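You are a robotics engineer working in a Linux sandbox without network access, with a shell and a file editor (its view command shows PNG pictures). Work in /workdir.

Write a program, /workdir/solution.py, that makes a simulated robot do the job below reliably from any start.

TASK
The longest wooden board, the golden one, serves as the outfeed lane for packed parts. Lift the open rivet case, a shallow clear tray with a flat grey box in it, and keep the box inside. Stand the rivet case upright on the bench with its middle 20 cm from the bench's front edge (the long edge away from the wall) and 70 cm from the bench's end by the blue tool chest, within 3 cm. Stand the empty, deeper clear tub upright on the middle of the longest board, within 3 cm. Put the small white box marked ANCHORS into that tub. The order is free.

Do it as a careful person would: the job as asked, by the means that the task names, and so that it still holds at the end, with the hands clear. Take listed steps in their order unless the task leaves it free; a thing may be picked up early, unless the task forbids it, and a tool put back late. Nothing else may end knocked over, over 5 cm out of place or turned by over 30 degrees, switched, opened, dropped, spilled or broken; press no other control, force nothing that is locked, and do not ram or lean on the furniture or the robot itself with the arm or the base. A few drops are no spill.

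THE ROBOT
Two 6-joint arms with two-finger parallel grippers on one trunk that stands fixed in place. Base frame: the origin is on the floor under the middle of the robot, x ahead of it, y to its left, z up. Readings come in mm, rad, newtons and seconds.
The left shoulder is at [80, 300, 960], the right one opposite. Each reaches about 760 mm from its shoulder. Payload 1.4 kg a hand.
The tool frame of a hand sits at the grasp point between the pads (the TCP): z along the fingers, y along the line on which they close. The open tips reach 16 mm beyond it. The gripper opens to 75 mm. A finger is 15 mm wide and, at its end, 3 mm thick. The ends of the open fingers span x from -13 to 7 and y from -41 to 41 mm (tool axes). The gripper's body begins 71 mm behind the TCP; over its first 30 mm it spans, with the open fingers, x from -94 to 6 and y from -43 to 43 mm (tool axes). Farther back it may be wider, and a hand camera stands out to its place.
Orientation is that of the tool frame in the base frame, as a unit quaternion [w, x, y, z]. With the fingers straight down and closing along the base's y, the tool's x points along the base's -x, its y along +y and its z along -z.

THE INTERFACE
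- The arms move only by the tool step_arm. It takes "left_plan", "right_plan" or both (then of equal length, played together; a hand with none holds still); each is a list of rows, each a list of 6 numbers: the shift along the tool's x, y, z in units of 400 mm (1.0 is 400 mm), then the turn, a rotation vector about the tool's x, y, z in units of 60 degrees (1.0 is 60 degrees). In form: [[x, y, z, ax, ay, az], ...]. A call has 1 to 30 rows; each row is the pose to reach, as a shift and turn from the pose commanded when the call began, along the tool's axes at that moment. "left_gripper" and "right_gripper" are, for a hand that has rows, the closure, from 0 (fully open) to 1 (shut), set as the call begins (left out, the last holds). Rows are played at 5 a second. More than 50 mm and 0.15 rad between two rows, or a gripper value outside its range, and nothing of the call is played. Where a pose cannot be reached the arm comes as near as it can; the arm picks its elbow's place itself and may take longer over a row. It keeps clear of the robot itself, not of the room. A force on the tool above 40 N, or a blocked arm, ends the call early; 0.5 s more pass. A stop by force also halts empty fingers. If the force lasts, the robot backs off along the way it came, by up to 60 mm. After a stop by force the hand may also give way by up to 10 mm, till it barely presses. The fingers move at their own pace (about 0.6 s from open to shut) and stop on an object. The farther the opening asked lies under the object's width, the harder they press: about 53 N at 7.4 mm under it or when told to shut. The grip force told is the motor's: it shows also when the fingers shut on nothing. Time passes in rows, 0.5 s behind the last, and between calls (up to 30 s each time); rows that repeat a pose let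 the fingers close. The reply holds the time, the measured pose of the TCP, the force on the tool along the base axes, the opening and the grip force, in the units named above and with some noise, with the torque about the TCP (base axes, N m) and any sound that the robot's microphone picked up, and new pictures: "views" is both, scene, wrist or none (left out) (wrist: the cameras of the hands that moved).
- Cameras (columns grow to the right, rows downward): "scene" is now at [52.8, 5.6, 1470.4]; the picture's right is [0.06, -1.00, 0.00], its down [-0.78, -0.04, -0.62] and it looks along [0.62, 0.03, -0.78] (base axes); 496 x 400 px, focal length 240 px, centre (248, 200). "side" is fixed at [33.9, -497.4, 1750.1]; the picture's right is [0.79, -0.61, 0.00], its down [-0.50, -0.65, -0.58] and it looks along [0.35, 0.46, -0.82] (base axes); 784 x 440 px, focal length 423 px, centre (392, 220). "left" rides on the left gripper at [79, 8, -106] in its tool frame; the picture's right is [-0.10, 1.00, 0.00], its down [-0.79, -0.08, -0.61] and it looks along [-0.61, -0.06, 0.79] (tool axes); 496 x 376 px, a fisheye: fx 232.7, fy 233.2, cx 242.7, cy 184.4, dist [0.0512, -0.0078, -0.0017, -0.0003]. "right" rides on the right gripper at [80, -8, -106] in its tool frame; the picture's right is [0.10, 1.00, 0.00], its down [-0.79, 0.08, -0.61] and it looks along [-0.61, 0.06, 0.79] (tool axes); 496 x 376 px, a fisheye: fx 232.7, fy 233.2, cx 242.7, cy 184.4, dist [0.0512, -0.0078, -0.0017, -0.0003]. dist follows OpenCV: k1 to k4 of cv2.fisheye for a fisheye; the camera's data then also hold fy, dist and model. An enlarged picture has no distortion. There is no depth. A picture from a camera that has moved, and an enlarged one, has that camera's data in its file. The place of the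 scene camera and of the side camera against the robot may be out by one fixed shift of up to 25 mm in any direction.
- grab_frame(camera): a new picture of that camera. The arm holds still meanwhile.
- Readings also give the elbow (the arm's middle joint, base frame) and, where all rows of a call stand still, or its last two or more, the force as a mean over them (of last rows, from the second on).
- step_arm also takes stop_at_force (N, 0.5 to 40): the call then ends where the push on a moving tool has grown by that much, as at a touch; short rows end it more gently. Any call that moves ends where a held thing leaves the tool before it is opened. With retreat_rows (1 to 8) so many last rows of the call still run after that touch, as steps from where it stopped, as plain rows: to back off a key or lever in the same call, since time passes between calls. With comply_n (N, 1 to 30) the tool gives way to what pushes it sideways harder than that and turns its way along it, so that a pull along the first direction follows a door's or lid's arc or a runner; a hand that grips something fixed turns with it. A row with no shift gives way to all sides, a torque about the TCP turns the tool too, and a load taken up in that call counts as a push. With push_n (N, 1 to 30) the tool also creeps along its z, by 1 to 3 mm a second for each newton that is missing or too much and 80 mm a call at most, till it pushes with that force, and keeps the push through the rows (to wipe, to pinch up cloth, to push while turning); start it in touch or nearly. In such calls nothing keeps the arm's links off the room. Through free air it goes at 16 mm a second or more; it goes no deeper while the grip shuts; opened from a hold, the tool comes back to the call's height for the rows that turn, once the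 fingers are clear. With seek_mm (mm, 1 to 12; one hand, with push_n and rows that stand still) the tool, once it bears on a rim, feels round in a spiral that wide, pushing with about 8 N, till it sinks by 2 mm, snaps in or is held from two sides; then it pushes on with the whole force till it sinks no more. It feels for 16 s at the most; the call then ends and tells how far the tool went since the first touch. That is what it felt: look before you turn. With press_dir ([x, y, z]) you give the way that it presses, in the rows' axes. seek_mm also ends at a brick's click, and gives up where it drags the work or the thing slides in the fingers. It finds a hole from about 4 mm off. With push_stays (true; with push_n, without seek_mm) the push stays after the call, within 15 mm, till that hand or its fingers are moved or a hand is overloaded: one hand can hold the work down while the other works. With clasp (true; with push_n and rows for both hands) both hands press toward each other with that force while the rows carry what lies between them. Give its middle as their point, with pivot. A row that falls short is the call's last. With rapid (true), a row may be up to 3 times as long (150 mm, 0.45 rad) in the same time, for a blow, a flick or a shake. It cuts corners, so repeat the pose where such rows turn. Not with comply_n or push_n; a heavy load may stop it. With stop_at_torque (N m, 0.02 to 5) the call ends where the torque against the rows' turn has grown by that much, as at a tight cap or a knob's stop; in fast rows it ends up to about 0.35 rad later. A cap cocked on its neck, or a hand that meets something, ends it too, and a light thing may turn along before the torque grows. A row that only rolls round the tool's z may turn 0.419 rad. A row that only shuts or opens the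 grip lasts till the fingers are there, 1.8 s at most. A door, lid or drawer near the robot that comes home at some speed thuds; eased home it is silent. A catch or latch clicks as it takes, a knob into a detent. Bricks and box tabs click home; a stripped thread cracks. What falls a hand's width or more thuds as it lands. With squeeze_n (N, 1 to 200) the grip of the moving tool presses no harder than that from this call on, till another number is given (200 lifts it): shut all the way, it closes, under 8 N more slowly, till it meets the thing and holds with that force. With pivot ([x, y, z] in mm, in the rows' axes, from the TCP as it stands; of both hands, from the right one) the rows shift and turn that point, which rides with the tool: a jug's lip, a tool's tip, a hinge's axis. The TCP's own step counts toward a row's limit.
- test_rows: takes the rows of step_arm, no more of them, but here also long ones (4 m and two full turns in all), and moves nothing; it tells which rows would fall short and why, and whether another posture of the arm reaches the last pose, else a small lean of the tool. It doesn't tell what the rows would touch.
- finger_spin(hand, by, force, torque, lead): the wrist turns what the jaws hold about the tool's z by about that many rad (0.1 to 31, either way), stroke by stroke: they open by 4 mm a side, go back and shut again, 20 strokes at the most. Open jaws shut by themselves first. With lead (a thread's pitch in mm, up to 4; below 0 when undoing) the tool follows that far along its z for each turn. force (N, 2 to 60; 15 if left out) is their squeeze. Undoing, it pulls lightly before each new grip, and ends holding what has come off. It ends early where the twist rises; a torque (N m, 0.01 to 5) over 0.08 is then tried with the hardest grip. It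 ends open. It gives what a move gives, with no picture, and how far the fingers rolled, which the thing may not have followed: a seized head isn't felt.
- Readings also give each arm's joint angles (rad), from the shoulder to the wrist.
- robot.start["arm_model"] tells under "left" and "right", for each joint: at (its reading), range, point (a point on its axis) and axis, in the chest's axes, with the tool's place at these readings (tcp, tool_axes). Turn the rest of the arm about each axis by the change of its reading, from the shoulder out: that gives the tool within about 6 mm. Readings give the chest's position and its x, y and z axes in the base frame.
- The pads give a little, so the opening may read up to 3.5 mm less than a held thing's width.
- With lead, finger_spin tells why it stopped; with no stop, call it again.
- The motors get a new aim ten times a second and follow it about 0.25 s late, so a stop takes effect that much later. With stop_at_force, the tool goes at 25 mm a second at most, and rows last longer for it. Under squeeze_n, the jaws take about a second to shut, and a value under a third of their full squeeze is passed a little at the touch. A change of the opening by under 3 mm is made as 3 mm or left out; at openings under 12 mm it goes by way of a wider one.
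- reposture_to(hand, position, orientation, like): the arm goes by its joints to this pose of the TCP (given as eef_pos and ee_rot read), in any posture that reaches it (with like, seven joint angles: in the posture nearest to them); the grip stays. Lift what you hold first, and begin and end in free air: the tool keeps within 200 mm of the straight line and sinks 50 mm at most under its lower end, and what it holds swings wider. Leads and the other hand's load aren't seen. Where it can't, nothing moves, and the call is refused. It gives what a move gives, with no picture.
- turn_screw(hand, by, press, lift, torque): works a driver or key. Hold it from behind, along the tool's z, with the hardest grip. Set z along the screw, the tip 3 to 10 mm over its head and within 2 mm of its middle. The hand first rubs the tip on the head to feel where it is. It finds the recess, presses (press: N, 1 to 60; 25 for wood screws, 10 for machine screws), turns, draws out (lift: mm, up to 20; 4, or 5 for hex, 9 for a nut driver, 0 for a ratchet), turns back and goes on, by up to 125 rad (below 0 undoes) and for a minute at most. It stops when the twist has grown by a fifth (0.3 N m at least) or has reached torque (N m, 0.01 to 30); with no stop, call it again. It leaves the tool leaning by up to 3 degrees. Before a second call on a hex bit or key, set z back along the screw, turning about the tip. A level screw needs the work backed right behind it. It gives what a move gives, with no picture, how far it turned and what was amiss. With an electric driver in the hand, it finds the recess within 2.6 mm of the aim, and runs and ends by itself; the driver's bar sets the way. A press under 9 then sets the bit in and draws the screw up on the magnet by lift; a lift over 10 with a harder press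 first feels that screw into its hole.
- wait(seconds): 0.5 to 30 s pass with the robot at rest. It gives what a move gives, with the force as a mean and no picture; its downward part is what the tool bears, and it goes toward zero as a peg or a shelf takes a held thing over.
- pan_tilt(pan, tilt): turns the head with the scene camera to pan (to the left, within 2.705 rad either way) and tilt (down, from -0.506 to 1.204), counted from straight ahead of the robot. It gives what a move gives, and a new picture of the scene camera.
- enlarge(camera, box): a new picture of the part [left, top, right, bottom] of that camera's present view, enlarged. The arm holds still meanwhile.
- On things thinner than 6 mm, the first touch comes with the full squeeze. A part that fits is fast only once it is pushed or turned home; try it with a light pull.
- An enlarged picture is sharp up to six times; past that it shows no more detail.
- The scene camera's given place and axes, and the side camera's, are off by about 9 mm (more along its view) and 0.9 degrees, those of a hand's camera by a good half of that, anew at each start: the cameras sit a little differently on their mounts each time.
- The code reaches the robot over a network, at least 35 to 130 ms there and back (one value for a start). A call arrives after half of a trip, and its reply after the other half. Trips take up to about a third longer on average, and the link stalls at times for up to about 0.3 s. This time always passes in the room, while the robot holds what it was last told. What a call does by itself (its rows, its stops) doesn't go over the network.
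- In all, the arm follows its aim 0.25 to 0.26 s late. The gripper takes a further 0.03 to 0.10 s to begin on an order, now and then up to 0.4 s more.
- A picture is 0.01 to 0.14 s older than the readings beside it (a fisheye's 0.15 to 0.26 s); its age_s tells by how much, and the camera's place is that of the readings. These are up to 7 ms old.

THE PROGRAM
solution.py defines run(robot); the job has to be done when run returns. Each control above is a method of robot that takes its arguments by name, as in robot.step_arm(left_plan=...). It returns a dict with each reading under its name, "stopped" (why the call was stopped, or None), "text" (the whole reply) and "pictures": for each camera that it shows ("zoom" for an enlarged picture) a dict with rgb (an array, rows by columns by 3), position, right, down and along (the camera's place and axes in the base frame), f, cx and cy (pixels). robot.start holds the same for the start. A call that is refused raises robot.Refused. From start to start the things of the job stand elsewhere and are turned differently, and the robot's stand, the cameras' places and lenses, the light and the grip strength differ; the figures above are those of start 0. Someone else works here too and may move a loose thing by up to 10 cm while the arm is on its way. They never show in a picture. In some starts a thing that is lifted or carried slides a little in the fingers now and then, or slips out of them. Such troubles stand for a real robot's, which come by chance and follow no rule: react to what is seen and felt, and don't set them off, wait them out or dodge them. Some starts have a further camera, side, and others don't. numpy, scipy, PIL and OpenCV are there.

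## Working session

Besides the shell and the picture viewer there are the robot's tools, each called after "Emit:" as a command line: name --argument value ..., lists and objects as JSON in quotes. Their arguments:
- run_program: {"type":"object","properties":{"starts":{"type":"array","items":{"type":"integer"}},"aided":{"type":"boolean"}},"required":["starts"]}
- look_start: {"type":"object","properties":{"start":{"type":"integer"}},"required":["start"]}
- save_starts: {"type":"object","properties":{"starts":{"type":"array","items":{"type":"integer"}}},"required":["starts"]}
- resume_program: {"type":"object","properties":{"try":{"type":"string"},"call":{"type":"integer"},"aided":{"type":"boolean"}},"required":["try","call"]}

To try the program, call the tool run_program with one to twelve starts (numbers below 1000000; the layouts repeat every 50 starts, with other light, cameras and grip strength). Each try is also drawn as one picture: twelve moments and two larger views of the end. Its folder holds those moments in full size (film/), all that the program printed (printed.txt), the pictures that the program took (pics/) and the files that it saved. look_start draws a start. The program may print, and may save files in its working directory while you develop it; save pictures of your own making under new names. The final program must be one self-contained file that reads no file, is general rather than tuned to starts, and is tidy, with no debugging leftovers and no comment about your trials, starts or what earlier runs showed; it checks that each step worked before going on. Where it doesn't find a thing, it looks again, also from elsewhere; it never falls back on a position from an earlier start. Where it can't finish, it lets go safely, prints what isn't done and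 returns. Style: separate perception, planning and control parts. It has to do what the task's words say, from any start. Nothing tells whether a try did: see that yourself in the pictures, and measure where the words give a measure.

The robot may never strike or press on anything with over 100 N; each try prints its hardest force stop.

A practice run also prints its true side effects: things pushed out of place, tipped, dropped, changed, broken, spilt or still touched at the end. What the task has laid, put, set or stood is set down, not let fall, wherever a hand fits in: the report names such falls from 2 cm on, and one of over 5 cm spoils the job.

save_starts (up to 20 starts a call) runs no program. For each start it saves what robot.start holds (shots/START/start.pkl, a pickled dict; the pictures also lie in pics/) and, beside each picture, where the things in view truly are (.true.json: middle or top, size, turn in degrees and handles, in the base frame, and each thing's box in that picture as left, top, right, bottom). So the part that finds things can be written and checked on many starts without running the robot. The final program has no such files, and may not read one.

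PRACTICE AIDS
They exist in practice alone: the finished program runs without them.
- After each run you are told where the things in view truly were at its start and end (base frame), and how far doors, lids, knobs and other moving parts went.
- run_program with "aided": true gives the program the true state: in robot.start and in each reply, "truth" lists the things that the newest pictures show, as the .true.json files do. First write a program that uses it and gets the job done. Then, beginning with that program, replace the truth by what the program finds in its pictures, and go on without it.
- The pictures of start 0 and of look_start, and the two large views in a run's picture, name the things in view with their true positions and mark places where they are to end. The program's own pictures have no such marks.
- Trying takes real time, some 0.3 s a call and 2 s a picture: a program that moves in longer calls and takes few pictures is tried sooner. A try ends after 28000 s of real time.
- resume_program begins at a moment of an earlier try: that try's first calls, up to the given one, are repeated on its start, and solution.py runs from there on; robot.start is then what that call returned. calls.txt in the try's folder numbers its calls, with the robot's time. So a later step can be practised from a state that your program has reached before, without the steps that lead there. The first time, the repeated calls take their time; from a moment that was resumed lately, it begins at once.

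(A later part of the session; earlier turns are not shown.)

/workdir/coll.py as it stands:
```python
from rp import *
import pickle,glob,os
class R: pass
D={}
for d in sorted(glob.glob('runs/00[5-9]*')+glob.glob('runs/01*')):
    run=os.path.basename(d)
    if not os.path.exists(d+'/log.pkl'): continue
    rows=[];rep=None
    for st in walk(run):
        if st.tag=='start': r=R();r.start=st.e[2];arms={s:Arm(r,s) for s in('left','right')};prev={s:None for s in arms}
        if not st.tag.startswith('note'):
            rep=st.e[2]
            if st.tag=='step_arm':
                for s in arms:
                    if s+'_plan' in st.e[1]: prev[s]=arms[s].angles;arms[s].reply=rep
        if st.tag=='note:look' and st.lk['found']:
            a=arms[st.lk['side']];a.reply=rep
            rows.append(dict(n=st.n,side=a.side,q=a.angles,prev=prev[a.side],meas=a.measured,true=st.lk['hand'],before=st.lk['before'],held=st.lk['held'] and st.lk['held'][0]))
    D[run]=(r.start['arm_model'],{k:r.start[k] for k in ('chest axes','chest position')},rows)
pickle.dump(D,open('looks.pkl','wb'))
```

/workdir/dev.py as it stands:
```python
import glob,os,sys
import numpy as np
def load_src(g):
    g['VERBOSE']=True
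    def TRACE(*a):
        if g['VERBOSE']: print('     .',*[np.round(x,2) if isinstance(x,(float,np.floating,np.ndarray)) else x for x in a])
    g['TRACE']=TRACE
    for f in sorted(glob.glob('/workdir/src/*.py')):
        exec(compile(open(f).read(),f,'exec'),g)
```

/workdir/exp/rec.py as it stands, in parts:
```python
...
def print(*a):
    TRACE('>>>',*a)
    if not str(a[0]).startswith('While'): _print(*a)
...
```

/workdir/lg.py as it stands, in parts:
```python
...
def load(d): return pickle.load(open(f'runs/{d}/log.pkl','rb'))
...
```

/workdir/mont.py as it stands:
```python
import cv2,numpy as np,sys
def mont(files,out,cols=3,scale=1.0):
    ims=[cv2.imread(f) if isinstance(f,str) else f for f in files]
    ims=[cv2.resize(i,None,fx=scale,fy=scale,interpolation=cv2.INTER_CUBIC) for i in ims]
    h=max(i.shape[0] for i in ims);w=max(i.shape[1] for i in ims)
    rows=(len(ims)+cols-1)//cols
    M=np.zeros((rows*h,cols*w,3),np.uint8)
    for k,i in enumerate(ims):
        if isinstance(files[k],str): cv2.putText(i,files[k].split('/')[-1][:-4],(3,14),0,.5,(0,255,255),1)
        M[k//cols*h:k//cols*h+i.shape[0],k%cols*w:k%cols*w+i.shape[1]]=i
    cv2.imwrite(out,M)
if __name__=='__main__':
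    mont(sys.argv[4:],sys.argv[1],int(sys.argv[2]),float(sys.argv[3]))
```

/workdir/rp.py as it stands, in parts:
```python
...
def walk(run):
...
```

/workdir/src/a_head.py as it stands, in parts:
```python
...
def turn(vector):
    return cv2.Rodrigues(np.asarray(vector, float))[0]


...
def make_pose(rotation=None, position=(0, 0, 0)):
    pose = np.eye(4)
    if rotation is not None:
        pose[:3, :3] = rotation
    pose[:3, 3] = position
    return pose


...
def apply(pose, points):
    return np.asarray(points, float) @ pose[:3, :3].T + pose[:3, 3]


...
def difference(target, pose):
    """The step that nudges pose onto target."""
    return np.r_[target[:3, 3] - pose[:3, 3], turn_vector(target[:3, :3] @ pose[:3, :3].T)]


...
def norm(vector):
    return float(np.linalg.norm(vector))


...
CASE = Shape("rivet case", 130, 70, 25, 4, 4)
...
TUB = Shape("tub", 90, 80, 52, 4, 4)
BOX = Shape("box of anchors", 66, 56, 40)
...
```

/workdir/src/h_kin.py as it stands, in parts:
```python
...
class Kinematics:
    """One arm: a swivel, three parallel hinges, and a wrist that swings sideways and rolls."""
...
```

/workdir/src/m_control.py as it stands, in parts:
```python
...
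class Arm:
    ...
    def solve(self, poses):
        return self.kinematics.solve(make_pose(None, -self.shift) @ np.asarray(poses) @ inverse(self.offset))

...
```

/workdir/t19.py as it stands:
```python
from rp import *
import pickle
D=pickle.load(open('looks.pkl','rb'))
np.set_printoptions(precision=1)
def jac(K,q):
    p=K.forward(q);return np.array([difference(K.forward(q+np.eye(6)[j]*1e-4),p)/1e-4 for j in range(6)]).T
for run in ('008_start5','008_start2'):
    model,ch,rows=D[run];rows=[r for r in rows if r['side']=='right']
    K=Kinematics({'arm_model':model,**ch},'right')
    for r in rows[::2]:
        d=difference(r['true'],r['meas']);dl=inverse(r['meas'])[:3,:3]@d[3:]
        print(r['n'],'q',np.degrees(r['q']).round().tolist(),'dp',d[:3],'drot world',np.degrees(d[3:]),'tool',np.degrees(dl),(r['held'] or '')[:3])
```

```bash
cd /workdir && sed -i "s/a=arms\[st.lk\['side'\]\];a.reply=rep/a=arms[st.lk['side']]/" coll.py && python3 coll.py && python3 t19.py
```

```text
24 q [3.0, 32.0, 51.0, 69.0, 91.0, 3.0] dp [ 5.2 17.6 -7.7] drot world [-1.9  1.8  0.1] tool [ 1.6  1.8 -1. ] 
32 q [39.0, 43.0, 53.0, 36.0, 102.0, 14.0] dp [  3.4  14.1 -13.3] drot world [-3.2  0.7  0.2] tool [ 1.7  1.8 -2.1] 
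38 q [38.0, 45.0, 48.0, 39.0, 103.0, 14.0] dp [  3.4  15.  -13.4] drot world [-3.2  0.7  0.2] tool [ 1.7  1.8 -2.2] box
44 q [18.0, 22.0, 76.0, 33.0, 87.0, -0.0] dp [  4.8  18.  -12.8] drot world [-2.3  1.7  0. ] tool [ 1.   2.4 -1.1] box
64 q [24.0, 12.0, 86.0, 35.0, 81.0, -7.0] dp [  6.   13.9 -12.1] drot world [-2.7  1.2 -0.2] tool [ 1.2  2.5 -1. ] 
70 q [25.0, 22.0, 90.0, 21.0, 82.0, -5.0] dp [  6.3  12.8 -11.7] drot world [-2.8  1.2 -0.3] tool [ 1.4  2.6 -0.9] tub
75 q [14.0, 20.0, 76.0, 40.0, 71.0, -16.0] dp [  5.   17.8 -12.1] drot world [-2.2  1.7  0. ] tool [ 0.5  2.7 -0.5] tub
81 q [-11.0, 34.0, 57.0, 62.0, 49.0, -52.0] dp [ 7.2 23.1 -9.4] drot world [-1.3  2.2  0.1] tool [-0.7  2.4  0.6] tub
104 q [28.0, 50.0, 46.0, 28.0, 111.0, 17.0] dp [  3.7  18.6 -12.4] drot world [-2.7  1.4  0.1] tool [ 1.4  1.5 -2.3] 
117 q [28.0, 49.0, 52.0, 25.0, 112.0, 18.0] dp [  5.1  15.2 -13.1] drot world [-2.8  1.5 -0.1] tool [ 1.6  1.5 -2.2] riv
123 q [39.0, 47.0, 56.0, 22.0, 111.0, 16.0] dp [  5.   12.7 -14.2] drot world [-3.2  1.1 -0.1] tool [ 1.7  1.8 -2.4] riv
171 q [5.0, 10.0, 99.0, 16.0, 126.0, 26.0] dp [ 7.1 18.5 -9.8] drot world [-1.2  2.1 -0.4] tool [ 1.4  0.9 -1.8] 
178 q [-1.0, 20.0, 102.0, 2.0, 122.0, 23.0] dp [  7.8  21.1 -10.4] drot world [-0.8  2.4 -0.2] tool [ 1.2  1.3 -1.8] tub
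183 q [7.0, 24.0, 82.0, 17.0, 114.0, 17.0] dp [  6.6  18.5 -11.2] drot world [-1.3  2.2 -0.3] tool [ 1.3  1.5 -1.6] tub
209 q [2.0, -2.0, 124.0, -8.0, 72.0, -6.0] dp [  9.5  18.3 -13.1] drot world [-1.   2.1 -0.6] tool [ 0.7  2.3  0.1] 
231 q [3.0, -4.0, 126.0, -9.0, 74.0, -7.0] dp [  9.6  17.  -13.4] drot world [-0.9  2.2 -0.6] tool [ 0.6  2.4  0.1] 
241 q [5.0, 9.0, 116.0, -11.0, 76.0, -5.0] dp [  8.5  18.2 -14.2] drot world [-1.1  2.2 -0.5] tool [ 0.6  2.4 -0.1] box
247 q [16.0, 25.0, 79.0, 8.0, 91.0, 2.0] dp [  7.4  17.5 -14.3] drot world [-1.9  2.  -0.4] tool [ 0.9  2.3 -1. ] box
26 q [-3.0, 14.0, 76.0, 71.0, 89.0, -3.0] dp [ 2.  -2.6 -5.7] drot world [ 1.6 -3.8 -1.9] tool [-0.9 -3.8  2.3] 
34 q [24.0, 20.0, 77.0, 65.0, 107.0, 33.0] dp [-0.1  4.5 -6.4] drot world [ 2.9 -3.3 -1.4] tool [-2.6 -2.5  2.9] 
39 q [24.0, 20.0, 83.0, 59.0, 107.0, 32.0] dp [ 0.8  2.4 -6.4] drot world [ 2.9 -3.4 -1.7] tool [-2.4 -2.6  3.2] tub
45 q [6.0, 15.0, 89.0, 52.0, 95.0, 3.0] dp [ 1.3  0.7 -4.8] drot world [ 2.2 -3.6 -1.4] tool [-1.3 -3.5  2.3] tub
82 q [27.0, 33.0, 72.0, 32.0, 111.0, 16.0] dp [-4.   3.6 -1.8] drot world [ 3.1 -3.1 -0.6] tool [-1.5 -3.1  2.8] 
89 q [27.0, 33.0, 75.0, 29.0, 111.0, 17.0] dp [-3.4  2.4 -2.3] drot world [ 3.2 -2.9 -0.5] tool [-1.7 -2.9  2.8] riv
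146 q [9.0, -16.0, 121.0, 25.0, 100.0, 4.0] dp [-2.2  0.8  0.8] drot world [ 2.8 -3.6 -0.4] tool [-1.3 -3.6  2.6] 
152 q [7.0, -3.0, 127.0, 7.0, 97.0, 3.0] dp [-1.8  1.   1.7] drot world [ 2.7 -3.4 -0.3] tool [-1.4 -3.4  2.4] tub
157 q [17.0, 13.0, 98.0, 26.0, 115.0, 21.0] dp [-1.7  0.3 -1. ] drot world [ 3.1 -3.8 -0.5] tool [-2.1 -2.9  3.4] tub
180 q [45.0, 28.0, 74.0, 27.0, 75.0, -18.0] dp [-7.8  1.6 -3.7] drot world [ 2.4 -0.7 -0.6] tool [ 0.5 -2.5  0.7] 
186 q [45.0, 41.0, 67.0, 23.0, 72.0, -15.0] dp [-8.   1.4 -4.1] drot world [ 2.3 -0.6 -0.5] tool [ 0.2 -2.4  0.6] box
194 q [37.0, 37.0, 62.0, 34.0, 68.0, -19.0] dp [-7.1  1.9 -3.8] drot world [ 2.1 -0.8 -0.6] tool [ 0.4 -2.3  0.5] box
200 q [17.0, 38.0, 48.0, 51.0, 56.0, -31.0] dp [-5.8 -0.4 -1.2] drot world [ 1.7 -1.3 -0.6] tool [ 0.7 -2.1  0.1] box
225 q [45.0, 38.0, 68.0, 21.0, 72.0, -14.0] dp [-6.7 -0.3 -4.1] drot world [ 2.3 -0.7 -0.7] tool [ 0.4 -2.4  0.6] 
231 q [45.0, 38.0, 69.0, 21.0, 72.0, -14.0] dp [-6.6 -0.1 -5.1] drot world [ 2.1 -0.5 -0.7] tool [ 0.4 -2.1  0.7] box
237 q [27.0, 31.0, 73.0, 29.0, 61.0, -24.0] dp [-6.5  0.6 -2.3] drot world [ 1.8 -1.  -0.5] tool [ 0.5 -2.1  0.2] box
243 q [7.0, 44.0, 39.0, 59.0, 50.0, -38.0] dp [-5.3 -2.  -2. ] drot world [ 1.7 -1.5 -0.5] tool [ 0.7 -2.2 -0.1] box
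```

```bash
cd /workdir && cat > t20.py <<'EOF'
from rp import *
import pickle
D=pickle.load(open('looks.pkl','rb'))
np.set_printoptions(precision=2)
def frames(K,q):
    pose=np.eye(4);ax=[];pt=[]
    for axis,point,ch in zip(K.axes,K.points,q-K.rest):
        ax.append(pose[:3,:3]@axis);pt.append(apply(pose,point))
        R=turn(axis*ch);pose=pose@make_pose(R,point-R@point)
    return np.array(ax),np.array(pt),pose@K.tool
def feats(K,q,mode,com=(20,0,-110)):
    ax,pt,T=frames(K,q);p=T[:3,3]
    J=np.vstack([np.cross(ax,p-pt).T,ax.T])
    c=apply(T,com)
    tau=np.cross(c-pt,[0,0,-1])*ax;tau=tau.sum(1)
    cols=[np.eye(6)[:,:3]*20, J*np.radians(2.0)]
    x=p-[500,0,930]
    G=np.vstack([np.cross(np.eye(3),x).T,np.eye(3)])*np.radians([0.3,0.3,1.0]);cols.append(G)
    R=T[:3,:3];cols.append(np.block([[R*1.0,np.zeros((3,3))],[np.zeros((3,3)),R*np.radians(0.4)]]))
    if 'b' in mode: cols.append(J[:,3:]*np.tanh(tau[3:]/mode['b'])*np.radians(1.0))
    if 'f' in mode: cols.append(J[:,1:]*tau[1:]/np.array([400,400,100,100,20])*np.radians(mode['f']))
    return np.hstack(cols),tau
def evaluate(mode,show=False):
    E=[];RES=[]
    for run,(model,ch,rows) in D.items():
      for side in('left','right'):
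        rs=[r for r in rows if r['side']==side]
        if len(rs)<5: continue
        K=Kinematics({'arm_model':model,**ch},side)
        W=1/np.r_[[1.0]*3,[np.radians(0.25)]*3]
        A=[];y=[];res=np.zeros(6);lastq=None
        for r in rs:
            F,tau=feats(K,r['q'],mode,mode.get('com',(20,0,-110)));d=difference(r['true'],r['meas'])
            if A:
                AA=np.vstack(A);x=np.linalg.solve(AA.T@AA+np.eye(AA.shape[1]),AA.T@np.concatenate(y))
                res=(y[-1]-A[-1]@x)/W
                e=d-F@x-res*mode.get('keep',0.5);e0=difference(r['true'],r['before'])
                if np.abs(r['q']-lastq).max()>0.25: E.append([norm(e[:3]),np.degrees(norm(e[3:])),norm(e0[:3]),np.degrees(norm(e0[3:]))])
            A.append(F*W[:,None]);y.append(d*W);lastq=r['q']
        AA=np.vstack(A);x=np.linalg.solve(AA.T@AA+np.eye(AA.shape[1]),AA.T@np.concatenate(y))
        rr=(np.concatenate(y)-AA@x).reshape(-1,6)/W;RES.append(rr)
        if show: print(run,side[0],len(rs),'off',x[3:9]*2,'rest',x[18:])
    E=np.array(E);RES=np.vstack(RES)
    print(mode,'n',len(E),'pred mean',E.mean(0),'p90',np.percentile(E,90,axis=0),'max',E.max(0),'resid',RES.std(0)*[1,1,1,57,57,57])
evaluate({})
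evaluate({'f':1})
for b in (3,10,30): evaluate({'b':b})
evaluate({'b':5,'f':1},True)
EOF
python3 t20.py
```

```text
{} n 88 pred mean [ 2.02  0.42  4.36  1.3 ] p90 [ 3.91  0.77  8.22  2.56] max [ 13.35   1.92  11.21   5.14] resid [ 0.53  0.91  0.59  0.14  0.11  0.17]
{'f': 1} n 88 pred mean [ 2.02  0.41  4.36  1.3 ] p90 [ 4.09  0.75  8.22  2.56] max [ 13.91   1.94  11.21   5.14] resid [ 0.52  0.88  0.51  0.12  0.09  0.16]
{'b': 3} n 88 pred mean [ 2.13  0.46  4.36  1.3 ] p90 [ 4.36  0.88  8.22  2.56] max [ 13.31   1.72  11.21   5.14] resid [ 0.5   0.91  0.6   0.14  0.1   0.16]
{'b': 10} n 88 pred mean [ 2.06  0.44  4.36  1.3 ] p90 [ 4.13  0.8   8.22  2.56] max [ 12.96   1.74  11.21   5.14] resid [ 0.5   0.92  0.59  0.13  0.1   0.16]
{'b': 30} n 88 pred mean [ 2.    0.43  4.36  1.3 ] p90 [ 4.01  0.77  8.22  2.56] max [ 13.13   1.83  11.21   5.14] resid [ 0.5   0.92  0.59  0.13  0.1   0.16]
005_start0 l 5 off [ 0.42 -0.14 -0.24 -2.65 -0.29  1.48] rest [ 0.13 -0.18  0.02  0.06  0.03  0.   -0.04  0.01]
005_start0 r 15 off [ 0.75 -0.22 -0.18 -2.12  2.58 -3.91] rest [ 0.03  0.2   0.05  0.39 -0.11  0.19 -0.26 -0.18]
005_start15 r 12 off [-0.65 -0.02  0.23 -1.89 -0.47 -1.62] rest [ 0.17 -0.08 -0.2   0.55 -0.4   0.06  0.13 -0.06]
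006_start15 r 10 off [-0.67 -0.05  0.05 -2.19 -0.3  -1.67] rest [ 0.09  0.48  0.38 -0.04  0.08  0.05  0.07  0.09]
007_start0 l 7 off [ 0.5   0.01 -0.5  -2.7  -0.06  1.48] rest [ 0.1  -0.02 -0.22  0.15 -0.05  0.14 -0.01 -0.05]
007_start0 r 13 off [ 0.88 -0.5  -0.09 -1.95  3.09 -3.64] rest [-0.04 -0.4   0.29  0.49 -0.1   0.47 -0.19  0.14]
007_start15 l 12 off [ 0.41 -0.3   0.01  4.16  0.32 -2.64] rest [-0.02 -0.1   0.29  0.46  0.34  0.19  0.39  0.09]
007_start15 r 18 off [-0.42  0.7  -0.17 -1.54 -0.45 -1.2 ] rest [-0.05  0.2   0.87  0.41 -0.14  0.44  0.03  0.23]
008_start2 l 8 off [ 0.66 -0.01 -0.98 -1.74  1.7   0.22] rest [ 0.06 -0.12 -0.09  0.37 -0.04  0.19 -0.03 -0.01]
008_start2 r 34 off [-0.05 -0.59  0.56 -2.95 -0.81  2.21] rest [ 0.11  0.14 -0.19  0.83 -0.46  0.   -0.89  0.04]
008_start3 l 6 off [ 1.24  0.15 -0.25 -0.51  0.57  0.18] rest [ 0.05 -0.2  -0.07 -0.07  0.17  0.36  0.17 -0.02]
008_start3 r 19 off [-0.43 -0.21  0.63  1.8   1.66  1.26] rest [-0.04  0.18 -0.03  0.47 -0.55  0.4  -0.1  -0.01]
008_start4 l 7 off [ 0.31 -0.65  0.24 -0.92  0.05 -0.05] rest [-0.04 -0.12 -0.19  0.32  0.24  0.33 -0.03 -0.05]
008_start4 r 30 off [-0.36 -0.53  1.07  0.72 -1.49 -0.87] rest [ 0.13 -0.07 -0.21  0.27 -1.06  0.28 -0.66 -0.05]
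008_start5 l 5 off [-0.28 -0.1  -1.03 -3.55  0.71 -0.18] rest [ 0.16  0.26 -0.38  0.06  0.01 -0.17  0.   -0.12]
008_start5 r 35 off [ 1.09 -0.67  0.58  2.01  1.64  0.01] rest [ 0.48  0.1   0.37  0.74 -0.23  0.11  0.13  0.12]
008_start6 r 23 off [-0.48  0.49  0.46 -0.67 -0.76 -0.7 ] rest [ 0.03  0.09  0.2   0.25  0.07 -0.    0.38  0.04]
{'b': 5, 'f': 1} n 88 pred mean [ 2.11  0.44  4.36  1.3 ] p90 [ 4.38  0.8   8.22  2.56] max [ 13.66   1.74  11.21   5.14] resid [ 0.52  0.88  0.51  0.12  0.09  0.16]
```

```bash
cd /workdir && cat > t21.py <<'EOF'
from rp import *
import pickle
D=pickle.load(open('looks.pkl','rb'))
np.set_printoptions(precision=2)
exec(open('t20.py').read().split('def feats')[0].split("precision=2)")[1])
def feats(K,q,m):
    ax,pt,T=frames(K,q);p=T[:3,3]
    J=np.vstack([np.cross(ax,p-pt).T,ax.T])
    cols=[np.eye(6)[:,:3]*20, J*np.radians(m['j'])]
    G=np.vstack([np.cross(np.eye(3),p-[500,0,930]).T,np.eye(3)])*np.radians(m['g']);cols.append(G)
    R=T[:3,:3];cols.append(np.block([[R*m['mt'],np.zeros((3,3))],[np.zeros((3,3)),R*np.radians(m['mr'])]]))
    return np.hstack(cols)
def evaluate(m,show=False):
    E=[]
    for run,(model,ch,rows) in D.items():
      for side in('left','right'):
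        rs=[r for r in rows if r['side']==side]
        K=Kinematics({'arm_model':model,**ch},side)
        W=1/np.r_[[m['sp']]*3,[np.radians(m['sr'])]*3]
        A=[];y=[]
        for r in rs:
            F=feats(K,r['q'],m);d=difference(r['true'],r['meas'])
            if A:
                AA=np.vstack(A);x=np.linalg.solve(AA.T@AA+np.eye(AA.shape[1]),AA.T@np.concatenate(y))
                e=d-F@x-(y[-1]-A[-1]@x)/W*m['keep']
                if np.abs(r['q']-lastq).max()>0.25:
                    E.append([norm(e[:3]),np.degrees(norm(e[3:]))])
                    if show and E[-1][0]>4: print(run,side,r['n'],len(A),e*[1,1,1,57,57,57])
            A.append(F*W[:,None]);y.append(d*W);lastq=r['q']
    E=np.array(E)
    print({k:v for k,v in m.items() if v!=B[k]},'mean',E.mean(0),'p90',np.percentile(E,90,axis=0),'max',E.max(0))
B=dict(j=[1,.5,.6,2,1.5,2],g=[0,0,0],mt=0,mr=0,sp=1,sr=0.25,keep=1)
evaluate(B,True)
for ch in (dict(g=[.3,.3,0]),dict(g=[.3,.3,.7]),dict(mt=1,mr=.4),dict(keep=.5),dict(sr=0.4),dict(sr=.15),dict(g=[.3,.3,.7],mt=1,mr=.4),dict(j=[1,.3,.4,2,1.5,2])): evaluate({**B,**ch})
EOF
python3 t21.py
```

```text
005_start15 right 31 1 [ 3.61 -1.36 -1.9  -1.58  0.21  0.06]
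005_start15 right 44 4 [ 1.06 -3.37 -2.46 -0.47  0.45 -0.36]
007_start0 left 31 1 [-3.48 -2.3  -1.54 -0.    0.06 -0.04]
007_start15 right 244 1 [ 3.75 -2.04 -2.72 -1.83  0.3  -0.1 ]
007_start15 right 353 11 [-3.48 -1.34 -6.35 -0.99 -0.57  0.6 ]
008_start2 right 180 18 [ 0.44 -1.37 -5.64 -1.08  0.39 -0.16]
008_start2 right 222 25 [ 3.17 -2.15 -3.88 -0.36 -0.41 -0.2 ]
008_start3 right 117 9 [-0.84  2.37  3.96  0.55 -0.06 -0.04]
008_start4 right 144 15 [ 0.73  3.02  6.69  1.07 -0.38 -0.5 ]
008_start5 right 29 1 [-3.95 -2.76 -3.28 -0.66  0.1   0.45]
008_start5 right 171 22 [ 1.    3.61  3.86  0.99 -0.65 -0.22]
008_start6 right 34 1 [ 1.19 -3.69 -2.39 -1.29  0.1  -0.34]
008_start6 right 73 8 [-0.18  2.31  3.55  1.04 -0.52  0.15]
008_start6 right 121 19 [-2.75  3.24 -0.16 -0.03 -0.1   0.36]
{} mean [ 2.34  0.49] p90 [ 4.48  0.98] max [ 7.38  1.86]
{'g': [0.3, 0.3, 0]} mean [ 1.81  0.42] p90 [ 3.28  0.76] max [ 5.53  1.83]
{'g': [0.3, 0.3, 0.7]} mean [ 1.82  0.42] p90 [ 3.24  0.76] max [ 5.88  1.79]
{'mt': 1, 'mr': 0.4} mean [ 2.17  0.48] p90 [ 4.39  0.98] max [ 6.86  1.81]
{'keep': 0.5} mean [ 2.16  0.48] p90 [ 4.34  0.91] max [ 6.99  1.86]
{'sr': 0.4} mean [ 2.32  0.48] p90 [ 4.6   0.94] max [ 7.07  1.84]
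{'sr': 0.15} mean [ 2.35  0.5 ] p90 [ 4.37  1.01] max [ 7.88  1.88]
{'g': [0.3, 0.3, 0.7], 'mt': 1, 'mr': 0.4} mean [ 1.79  0.42] p90 [ 3.25  0.78] max [ 6.11  1.74]
{'j': [1, 0.3, 0.4, 2, 1.5, 2]} mean [ 2.32  0.49] p90 [ 4.51  0.98] max [ 7.39  1.86]
```

```bash
cd /workdir && cat > ih.py <<'EOF'
from rp import *
import glob,os
NM={CASE.name:'rivet case',TUB.name:'wall anchor tub',BOX.name:'box of anchors'}
for a in sys.argv[1:]:
  for d in sorted(glob.glob(f'runs/{a}*')):
    run=os.path.basename(d);line=''
    for st in walk(run):
        if st.tag=='note:move':
            if line: print(line)
            h=st.e[1]['pose']@st.e[1]['local']
            line='%s %s t%.0f off(%.0f,%.0f): '%(run[4:],st.e[1]['name'][:3],np.degrees(np.arccos(-h[2,2])),*st.e[1]['local'][:2,3])
        if st.tag=='note:inhand':
            k=st.e[1];t=st.truth[NM[k['name']]];sh=st.things[k['name']].shape
            p=k['hand']@(k['pose'] if k['pose'] is not None else k['prior'])
            z=apply(p,[0,0,sh.height/2])[2]-st.bench.z+920
            line+='%s%.0f/%.0f°%+.0f  '%('?' if k['pose'] is None else '',np.degrees(np.arccos(p[2,2])),t['tilt'],z-t['centre'][2])
    print(line)
EOF
python3 ih.py 008_start2 008_start3 008_start4 008_start5 008_start6
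```

```text
start2 tub t27 off(0,38): 0/0°+0  0/1°-0  1/1°-1  1/2°-0  
start2 box t24 off(0,0): 
start2 riv t51 off(-30,0): 0/0°-0  1/1°+0  1/1°-0  
start2 riv t48 off(-45,0): 0/0°+1  0/1°+1  1/2°+1  1/2°+1  
start2 tub t54 off(0,-38): 1/0°+1  1/1°+0  1/2°+1  1/3°+1  
start2 box t54 off(0,10): 1/0°-0  0/0°+1  2/1°+0  1/0°-0  0/0°+0  
start2 box t57 off(0,18): 0/0°-0  0/1°+1  2/2°-0  0/1°+1  1/1°+1  0/2°+1  
start3 tub t27 off(43,-0): 
start3 riv t51 off(-45,0): 0/0°+0  1/2°+1  ?1/2°+0  ?1/2°+0  2/2°+1  
start3 riv t45 off(-30,0): 7/0°-7  5/6°-1  1/1°-1  
start3 tub t57 off(43,-0): 1/0°+1  0/1°+1  1/2°+1  1/2°+1  
start3 box t69 off(-10,0): ?0/0°+0  1/1°+1  1/1°+0  1/1°-3  2/3°-8  
start4 tub t24 off(-43,0): 1/0°+0  0/0°+1  1/0°+0  1/1°-0  0/1°+0  
start4 riv t48 off(-45,0): 0/0°+0  0/1°+0  ?1/1°+0  1/1°-0  1/1°+1  
start4 riv t39 off(-15,0): 5/0°-4  3/5°-1  1/1°-1  1/1°-0  
start4 tub t48 off(12,38): 0/0°+0  1/1°+0  1/2°+1  1/1°+1  1/1°+1  
start4 box t51 off(0,0): 0/0°+0  1/1°+0  1/1°+0  2/2°+0  2/3°-0  
start5 box t48 off(0,0): 0/0°+0  0/0°+0  2/2°+1  1/1°+0  1/1°-0  
start5 tub t45 off(43,-0): 1/0°+1  2/2°+1  2/2°-2  1/2°-0  3/2°+1  
start5 riv t57 off(-45,0): 0/0°-1  ?1/1°-1  2/1°-1  1/1°-1  2/1°-1  
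start5 riv t48 off(-45,0): 0/0°+1  1/1°+1  
start5 tub t60 off(0,38): 1/0°+1  1/1°+1  ?1/1°-1  ?1/1°+0  0/1°+1  
start5 box t66 off(0,0): 0/0°-1  
start5 box t66 off(0,0): 0/0°-1  1/2°+0  1/1°-0  1/1°-1  2/1°-0  
start6 riv t45 off(-45,0): 0/0°+1  1/1°+1  1/1°+1  1/2°+1  1/2°+1  
start6 tub t42 off(0,38): 2/0°+1  0/2°+1  0/2°+1  1/2°+0  1/2°+1  
start6 box t51 off(0,0): 0/0°+1  1/1°+1  1/1°+1  1/1°+2  1/1°+1  
```

```bash
cd /workdir; ls; wc -l src/*.py exp/*.py; cat src/a_head.py src/b_view.py
```

```text
build.sh
coll.py
dev.py
exp
ih.py
jl.py
kin.py
lay.py
lg.py
looks.pkl
lv.py
mont.py
old
pics
pm.py
rep.py
rp.py
runs
scans.pkl
shots
show_truth.py
sim_plan.py
simall.sh
solution.py
src
start0
t1.py
t10.py
t11.py
t12.py
t13.py
t14.py
t15.py
t16.py
t17.py
t18.py
t19.py
t2.py
t20.py
t21.py
t3.py
t4.py
t5.py
t6.py
t7.py
t8.py
t9.py
tl.py
view
  131 src/a_head.py
   90 src/b_view.py
  159 src/c_fit.py
   73 src/c_gbench.py
  123 src/d_locate.py
  139 src/d_things.py
   50 src/e_fingers.py
   73 src/h_kin.py
  373 src/i_plan.py
  195 src/m_control.py
  313 src/n_job.py
   98 exp/base.py
   35 exp/e2.py
   38 exp/e3.py
   28 exp/e_thick.py
   33 exp/rec.py
 1951 total
import itertools
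from contextlib import suppress
from dataclasses import dataclass, replace

import cv2
import numpy as np
from scipy.ndimage import map_coordinates
from scipy.optimize import least_squares
from scipy.spatial.transform import Rotation

# ============================================================================
# Geometry (mm, rad; poses are 4 x 4 matrices)
# ============================================================================


def turn(vector):
    return cv2.Rodrigues(np.asarray(vector, float))[0]


def turn_vector(matrix):
    return Rotation.from_matrix(matrix[:3, :3]).as_rotvec()


def make_pose(rotation=None, position=(0, 0, 0)):
    pose = np.eye(4)
    if rotation is not None:
        pose[:3, :3] = rotation
    pose[:3, 3] = position
    return pose


def flat_pose(x, y, z, yaw):
    return make_pose(turn([0, 0, yaw]), (x, y, z))


def inverse(pose):
    return make_pose(pose[:3, :3].T, -pose[:3, :3].T @ pose[:3, 3])


def apply(pose, points):
    return np.asarray(points, float) @ pose[:3, :3].T + pose[:3, 3]


def shifted(pose, shift):
    return make_pose(pose[:3, :3], pose[:3, 3] + shift)


def nudged(pose, step):
    """The pose shifted by step[:3] and turned about its own origin by step[3:]."""
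    return make_pose(turn(step[3:]) @ pose[:3, :3], pose[:3, 3] + step[:3])


def difference(target, pose):
    """The step that nudges pose onto target."""
    return np.r_[target[:3, 3] - pose[:3, 3], turn_vector(target[:3, :3] @ pose[:3, :3].T)]


def straight(start, end, step, turn_step=0.07):
    """Poses from start (left out) to end."""
    change = difference(end, start)
    count = max(1, int(np.ceil(norm(change[:3]) / step)), int(np.ceil(norm(change[3:]) / turn_step)))
    return [nudged(start, change * (k + 1) / count) for k in range(count)]


def yaw_of(pose):
    return np.arctan2(pose[1, 0], pose[0, 0])


def norm(vector):
    return float(np.linalg.norm(vector))


@dataclass(frozen=True)
class Shape:
    """An upright prism; its frame sits in the middle of its foot, x along its length."""
    name: str
    length: float
    width: float
    height: float
    radius: float = 0.0
    wall: float = 0.0

    @property
    def half(self):
        return np.array([self.length, self.width]) / 2

    def outline(self):
        half = self.half - self.radius
        arc = np.linspace(0, np.pi / 2, 3) if self.radius else [0.0]
        return np.array([half * sign + self.radius * np.array([np.cos(k * np.pi / 2 + a), np.sin(k * np.pi / 2 + a)])
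                         for k, sign in enumerate([(1, 1), (-1, 1), (-1, -1), (1, -1)]) for a in arc])

    def vertices(self):
        return np.array([[x, y, z] for z in (0, self.height) for x, y in self.outline()])


@dataclass(eq=False)
class Thing:
    shape: Shape
    pose: np.ndarray

    @property
    def vertices(self):
        return apply(self.pose, self.shape.vertices())

    def spans(self, points, margin=0.0):
        """Whether the points lie over the footprint."""
        return np.all(np.abs(apply(inverse(self.pose), points)[..., :2]) < self.shape.half + margin, -1)

    def overlaps(self, other):
        share = np.array(list(itertools.product(np.linspace(-1, 1, 7), repeat=2)))
        return bool(other.spans(apply(self.pose, np.c_[share * self.shape.half, np.zeros(len(share))]), -4).any())


BOARD = Shape("board", 300, 140, 18)
CASE = Shape("rivet case", 130, 70, 25, 4, 4)
RIVETS = Shape("box of rivets", 106, 46, 16)
TUB = Shape("tub", 90, 80, 52, 4, 4)
BOX = Shape("box of anchors", 66, 56, 40)
BOX_ON_A_SIDE = (Shape(BOX.name, 66, 40, 56), Shape(BOX.name, 56, 40, 66))
CASE_FROM_FRONT, CASE_FROM_END = 200.0, 700.0

FINGER_TIP = np.array([6.0, 1.65, 15.5])
FINGER_SECTIONS = ((16, -9, 2.5), (-14, -32, 6.5), (-35, -48, 15), (-71, -94, 30))
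FULL_OPENING = 75.0


def finger_corners(opening):
    """Corners of the cross-sections of both fingers in the tool frame: finger, section, corner, axis."""
    return np.array([[[[x, side * (opening / 2 + y), z] for x in (back, 7) for y in (0, thick)]
                      for z, back, thick in FINGER_SECTIONS] for side in (1, -1)], float)


# ============================================================================
# Perception
# ============================================================================


@dataclass
class View:
    """A pinhole picture and the pose of its camera (x right, y down, z along)."""
    rgb: np.ndarray
    pose: np.ndarray
    f: float
    centre: np.ndarray
    valid: np.ndarray

    @staticmethod
    def of(picture):
        axes = np.array([picture["right"], picture["down"], picture["along"]], float).T
        rgb = np.ascontiguousarray(picture["rgb"])
        return View(rgb, make_pose(Rotation.from_matrix(axes).as_matrix(), picture["position"]), picture["f"],
                    np.array([picture["cx"], picture["cy"]]) - 0.5, np.ones(rgb.shape[:2], np.uint8))

    @property
    def size(self):
        return self.rgb.shape[1::-1]

    @property
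    def lens(self):
        return np.array([[self.f, 0, self.centre[0]], [0, self.f, self.centre[1]], [0, 0, 1]])

    def project(self, points):
        local = apply(inverse(self.pose), points)
        return local[..., :2] / np.maximum(local[..., 2:], 1.0) * self.f + self.centre

    def rays(self, pixels):
        flat = (np.asarray(pixels, float) - self.centre) / self.f
        return np.concatenate([flat, np.ones_like(flat[..., :1])], -1) @ self.pose[:3, :3].T

    def on_plane(self, pixels, z):
        rays = self.rays(pixels)
        return self.pose[:3, 3] + rays * (z - self.pose[2, 3]) / np.minimum(rays[..., 2:], -1e-3)

    def ground(self, z):
        """Where every pixel's ray meets a level plane."""
        return self.on_plane(np.dstack(np.meshgrid(*map(np.arange, self.size))), z)


def sample(image, pixels):
    """A one-channel image at any array of pixels; 0 outside it."""
    return map_coordinates(image, np.moveaxis(pixels[..., ::-1], -1, 0), order=1)


def blur(image, sigma):
    return cv2.GaussianBlur(image, (0, 0), sigma)


def cover(view, points, grow=0):
    """The pixels inside the convex hull of the points, grown or shrunk by some pixels."""
    mask = np.zeros(view.valid.shape, np.uint8)
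    local = apply(inverse(view.pose), np.reshape(points, (-1, 3)))
    ahead, behind = local[local[:, 2] > 5], local[local[:, 2] <= 5]
    if len(ahead):
        cuts = [a + (b - a) * (a[2] - 5) / (a[2] - b[2]) for a in ahead for b in behind]
        pixels = view.project(apply(view.pose, np.vstack([ahead, *cuts])))
        cv2.fillConvexPoly(mask, cv2.convexHull(np.rint(pixels * 4).astype(np.int32)), 1, shift=2)
    if grow:
        disc = cv2.getStructuringElement(cv2.MORPH_ELLIPSE, (2 * abs(grow) + 1,) * 2)
        mask = cv2.dilate(mask, disc) if grow > 0 else cv2.erode(mask, disc)
    return mask > 0


def stitch(tiles):
    """One view from enlarged pictures that share their camera's place."""
    f = float(np.median([tile.f for tile in tiles]))
    whole = replace(tiles[0], f=f, centre=np.zeros(2))
    corners = np.vstack([whole.project(tile.pose[:3, 3] + 500 * tile.rays([(0, 0), tile.size])) for tile in tiles])
    whole.centre = -np.floor(corners.min(0))
    width, height = np.ceil(corners.max(0) + whole.centre).astype(int)
    total, weight = np.zeros((height, width, 3), np.float32), np.zeros((height, width), np.float32)
    for tile in tiles:
        warp = whole.lens @ whole.pose[:3, :3].T @ tile.pose[:3, :3] @ np.linalg.inv(tile.lens)
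        inner = cv2.distanceTransform(np.pad(tile.valid[1:-1, 1:-1], 1), cv2.DIST_L2, 3)
        share = cv2.warpPerspective(inner ** 2, warp, (width, height))
        total += share[..., None] * cv2.warpPerspective(tile.rgb, warp, (width, height), flags=cv2.INTER_CUBIC,
                                                        borderMode=cv2.BORDER_REPLICATE)
        weight += share
    whole.rgb = (total / np.maximum(weight, 1e-6)[..., None] + 0.5).astype(np.uint8)
    whole.valid = (weight > 0.5).astype(np.uint8)
    return whole
```

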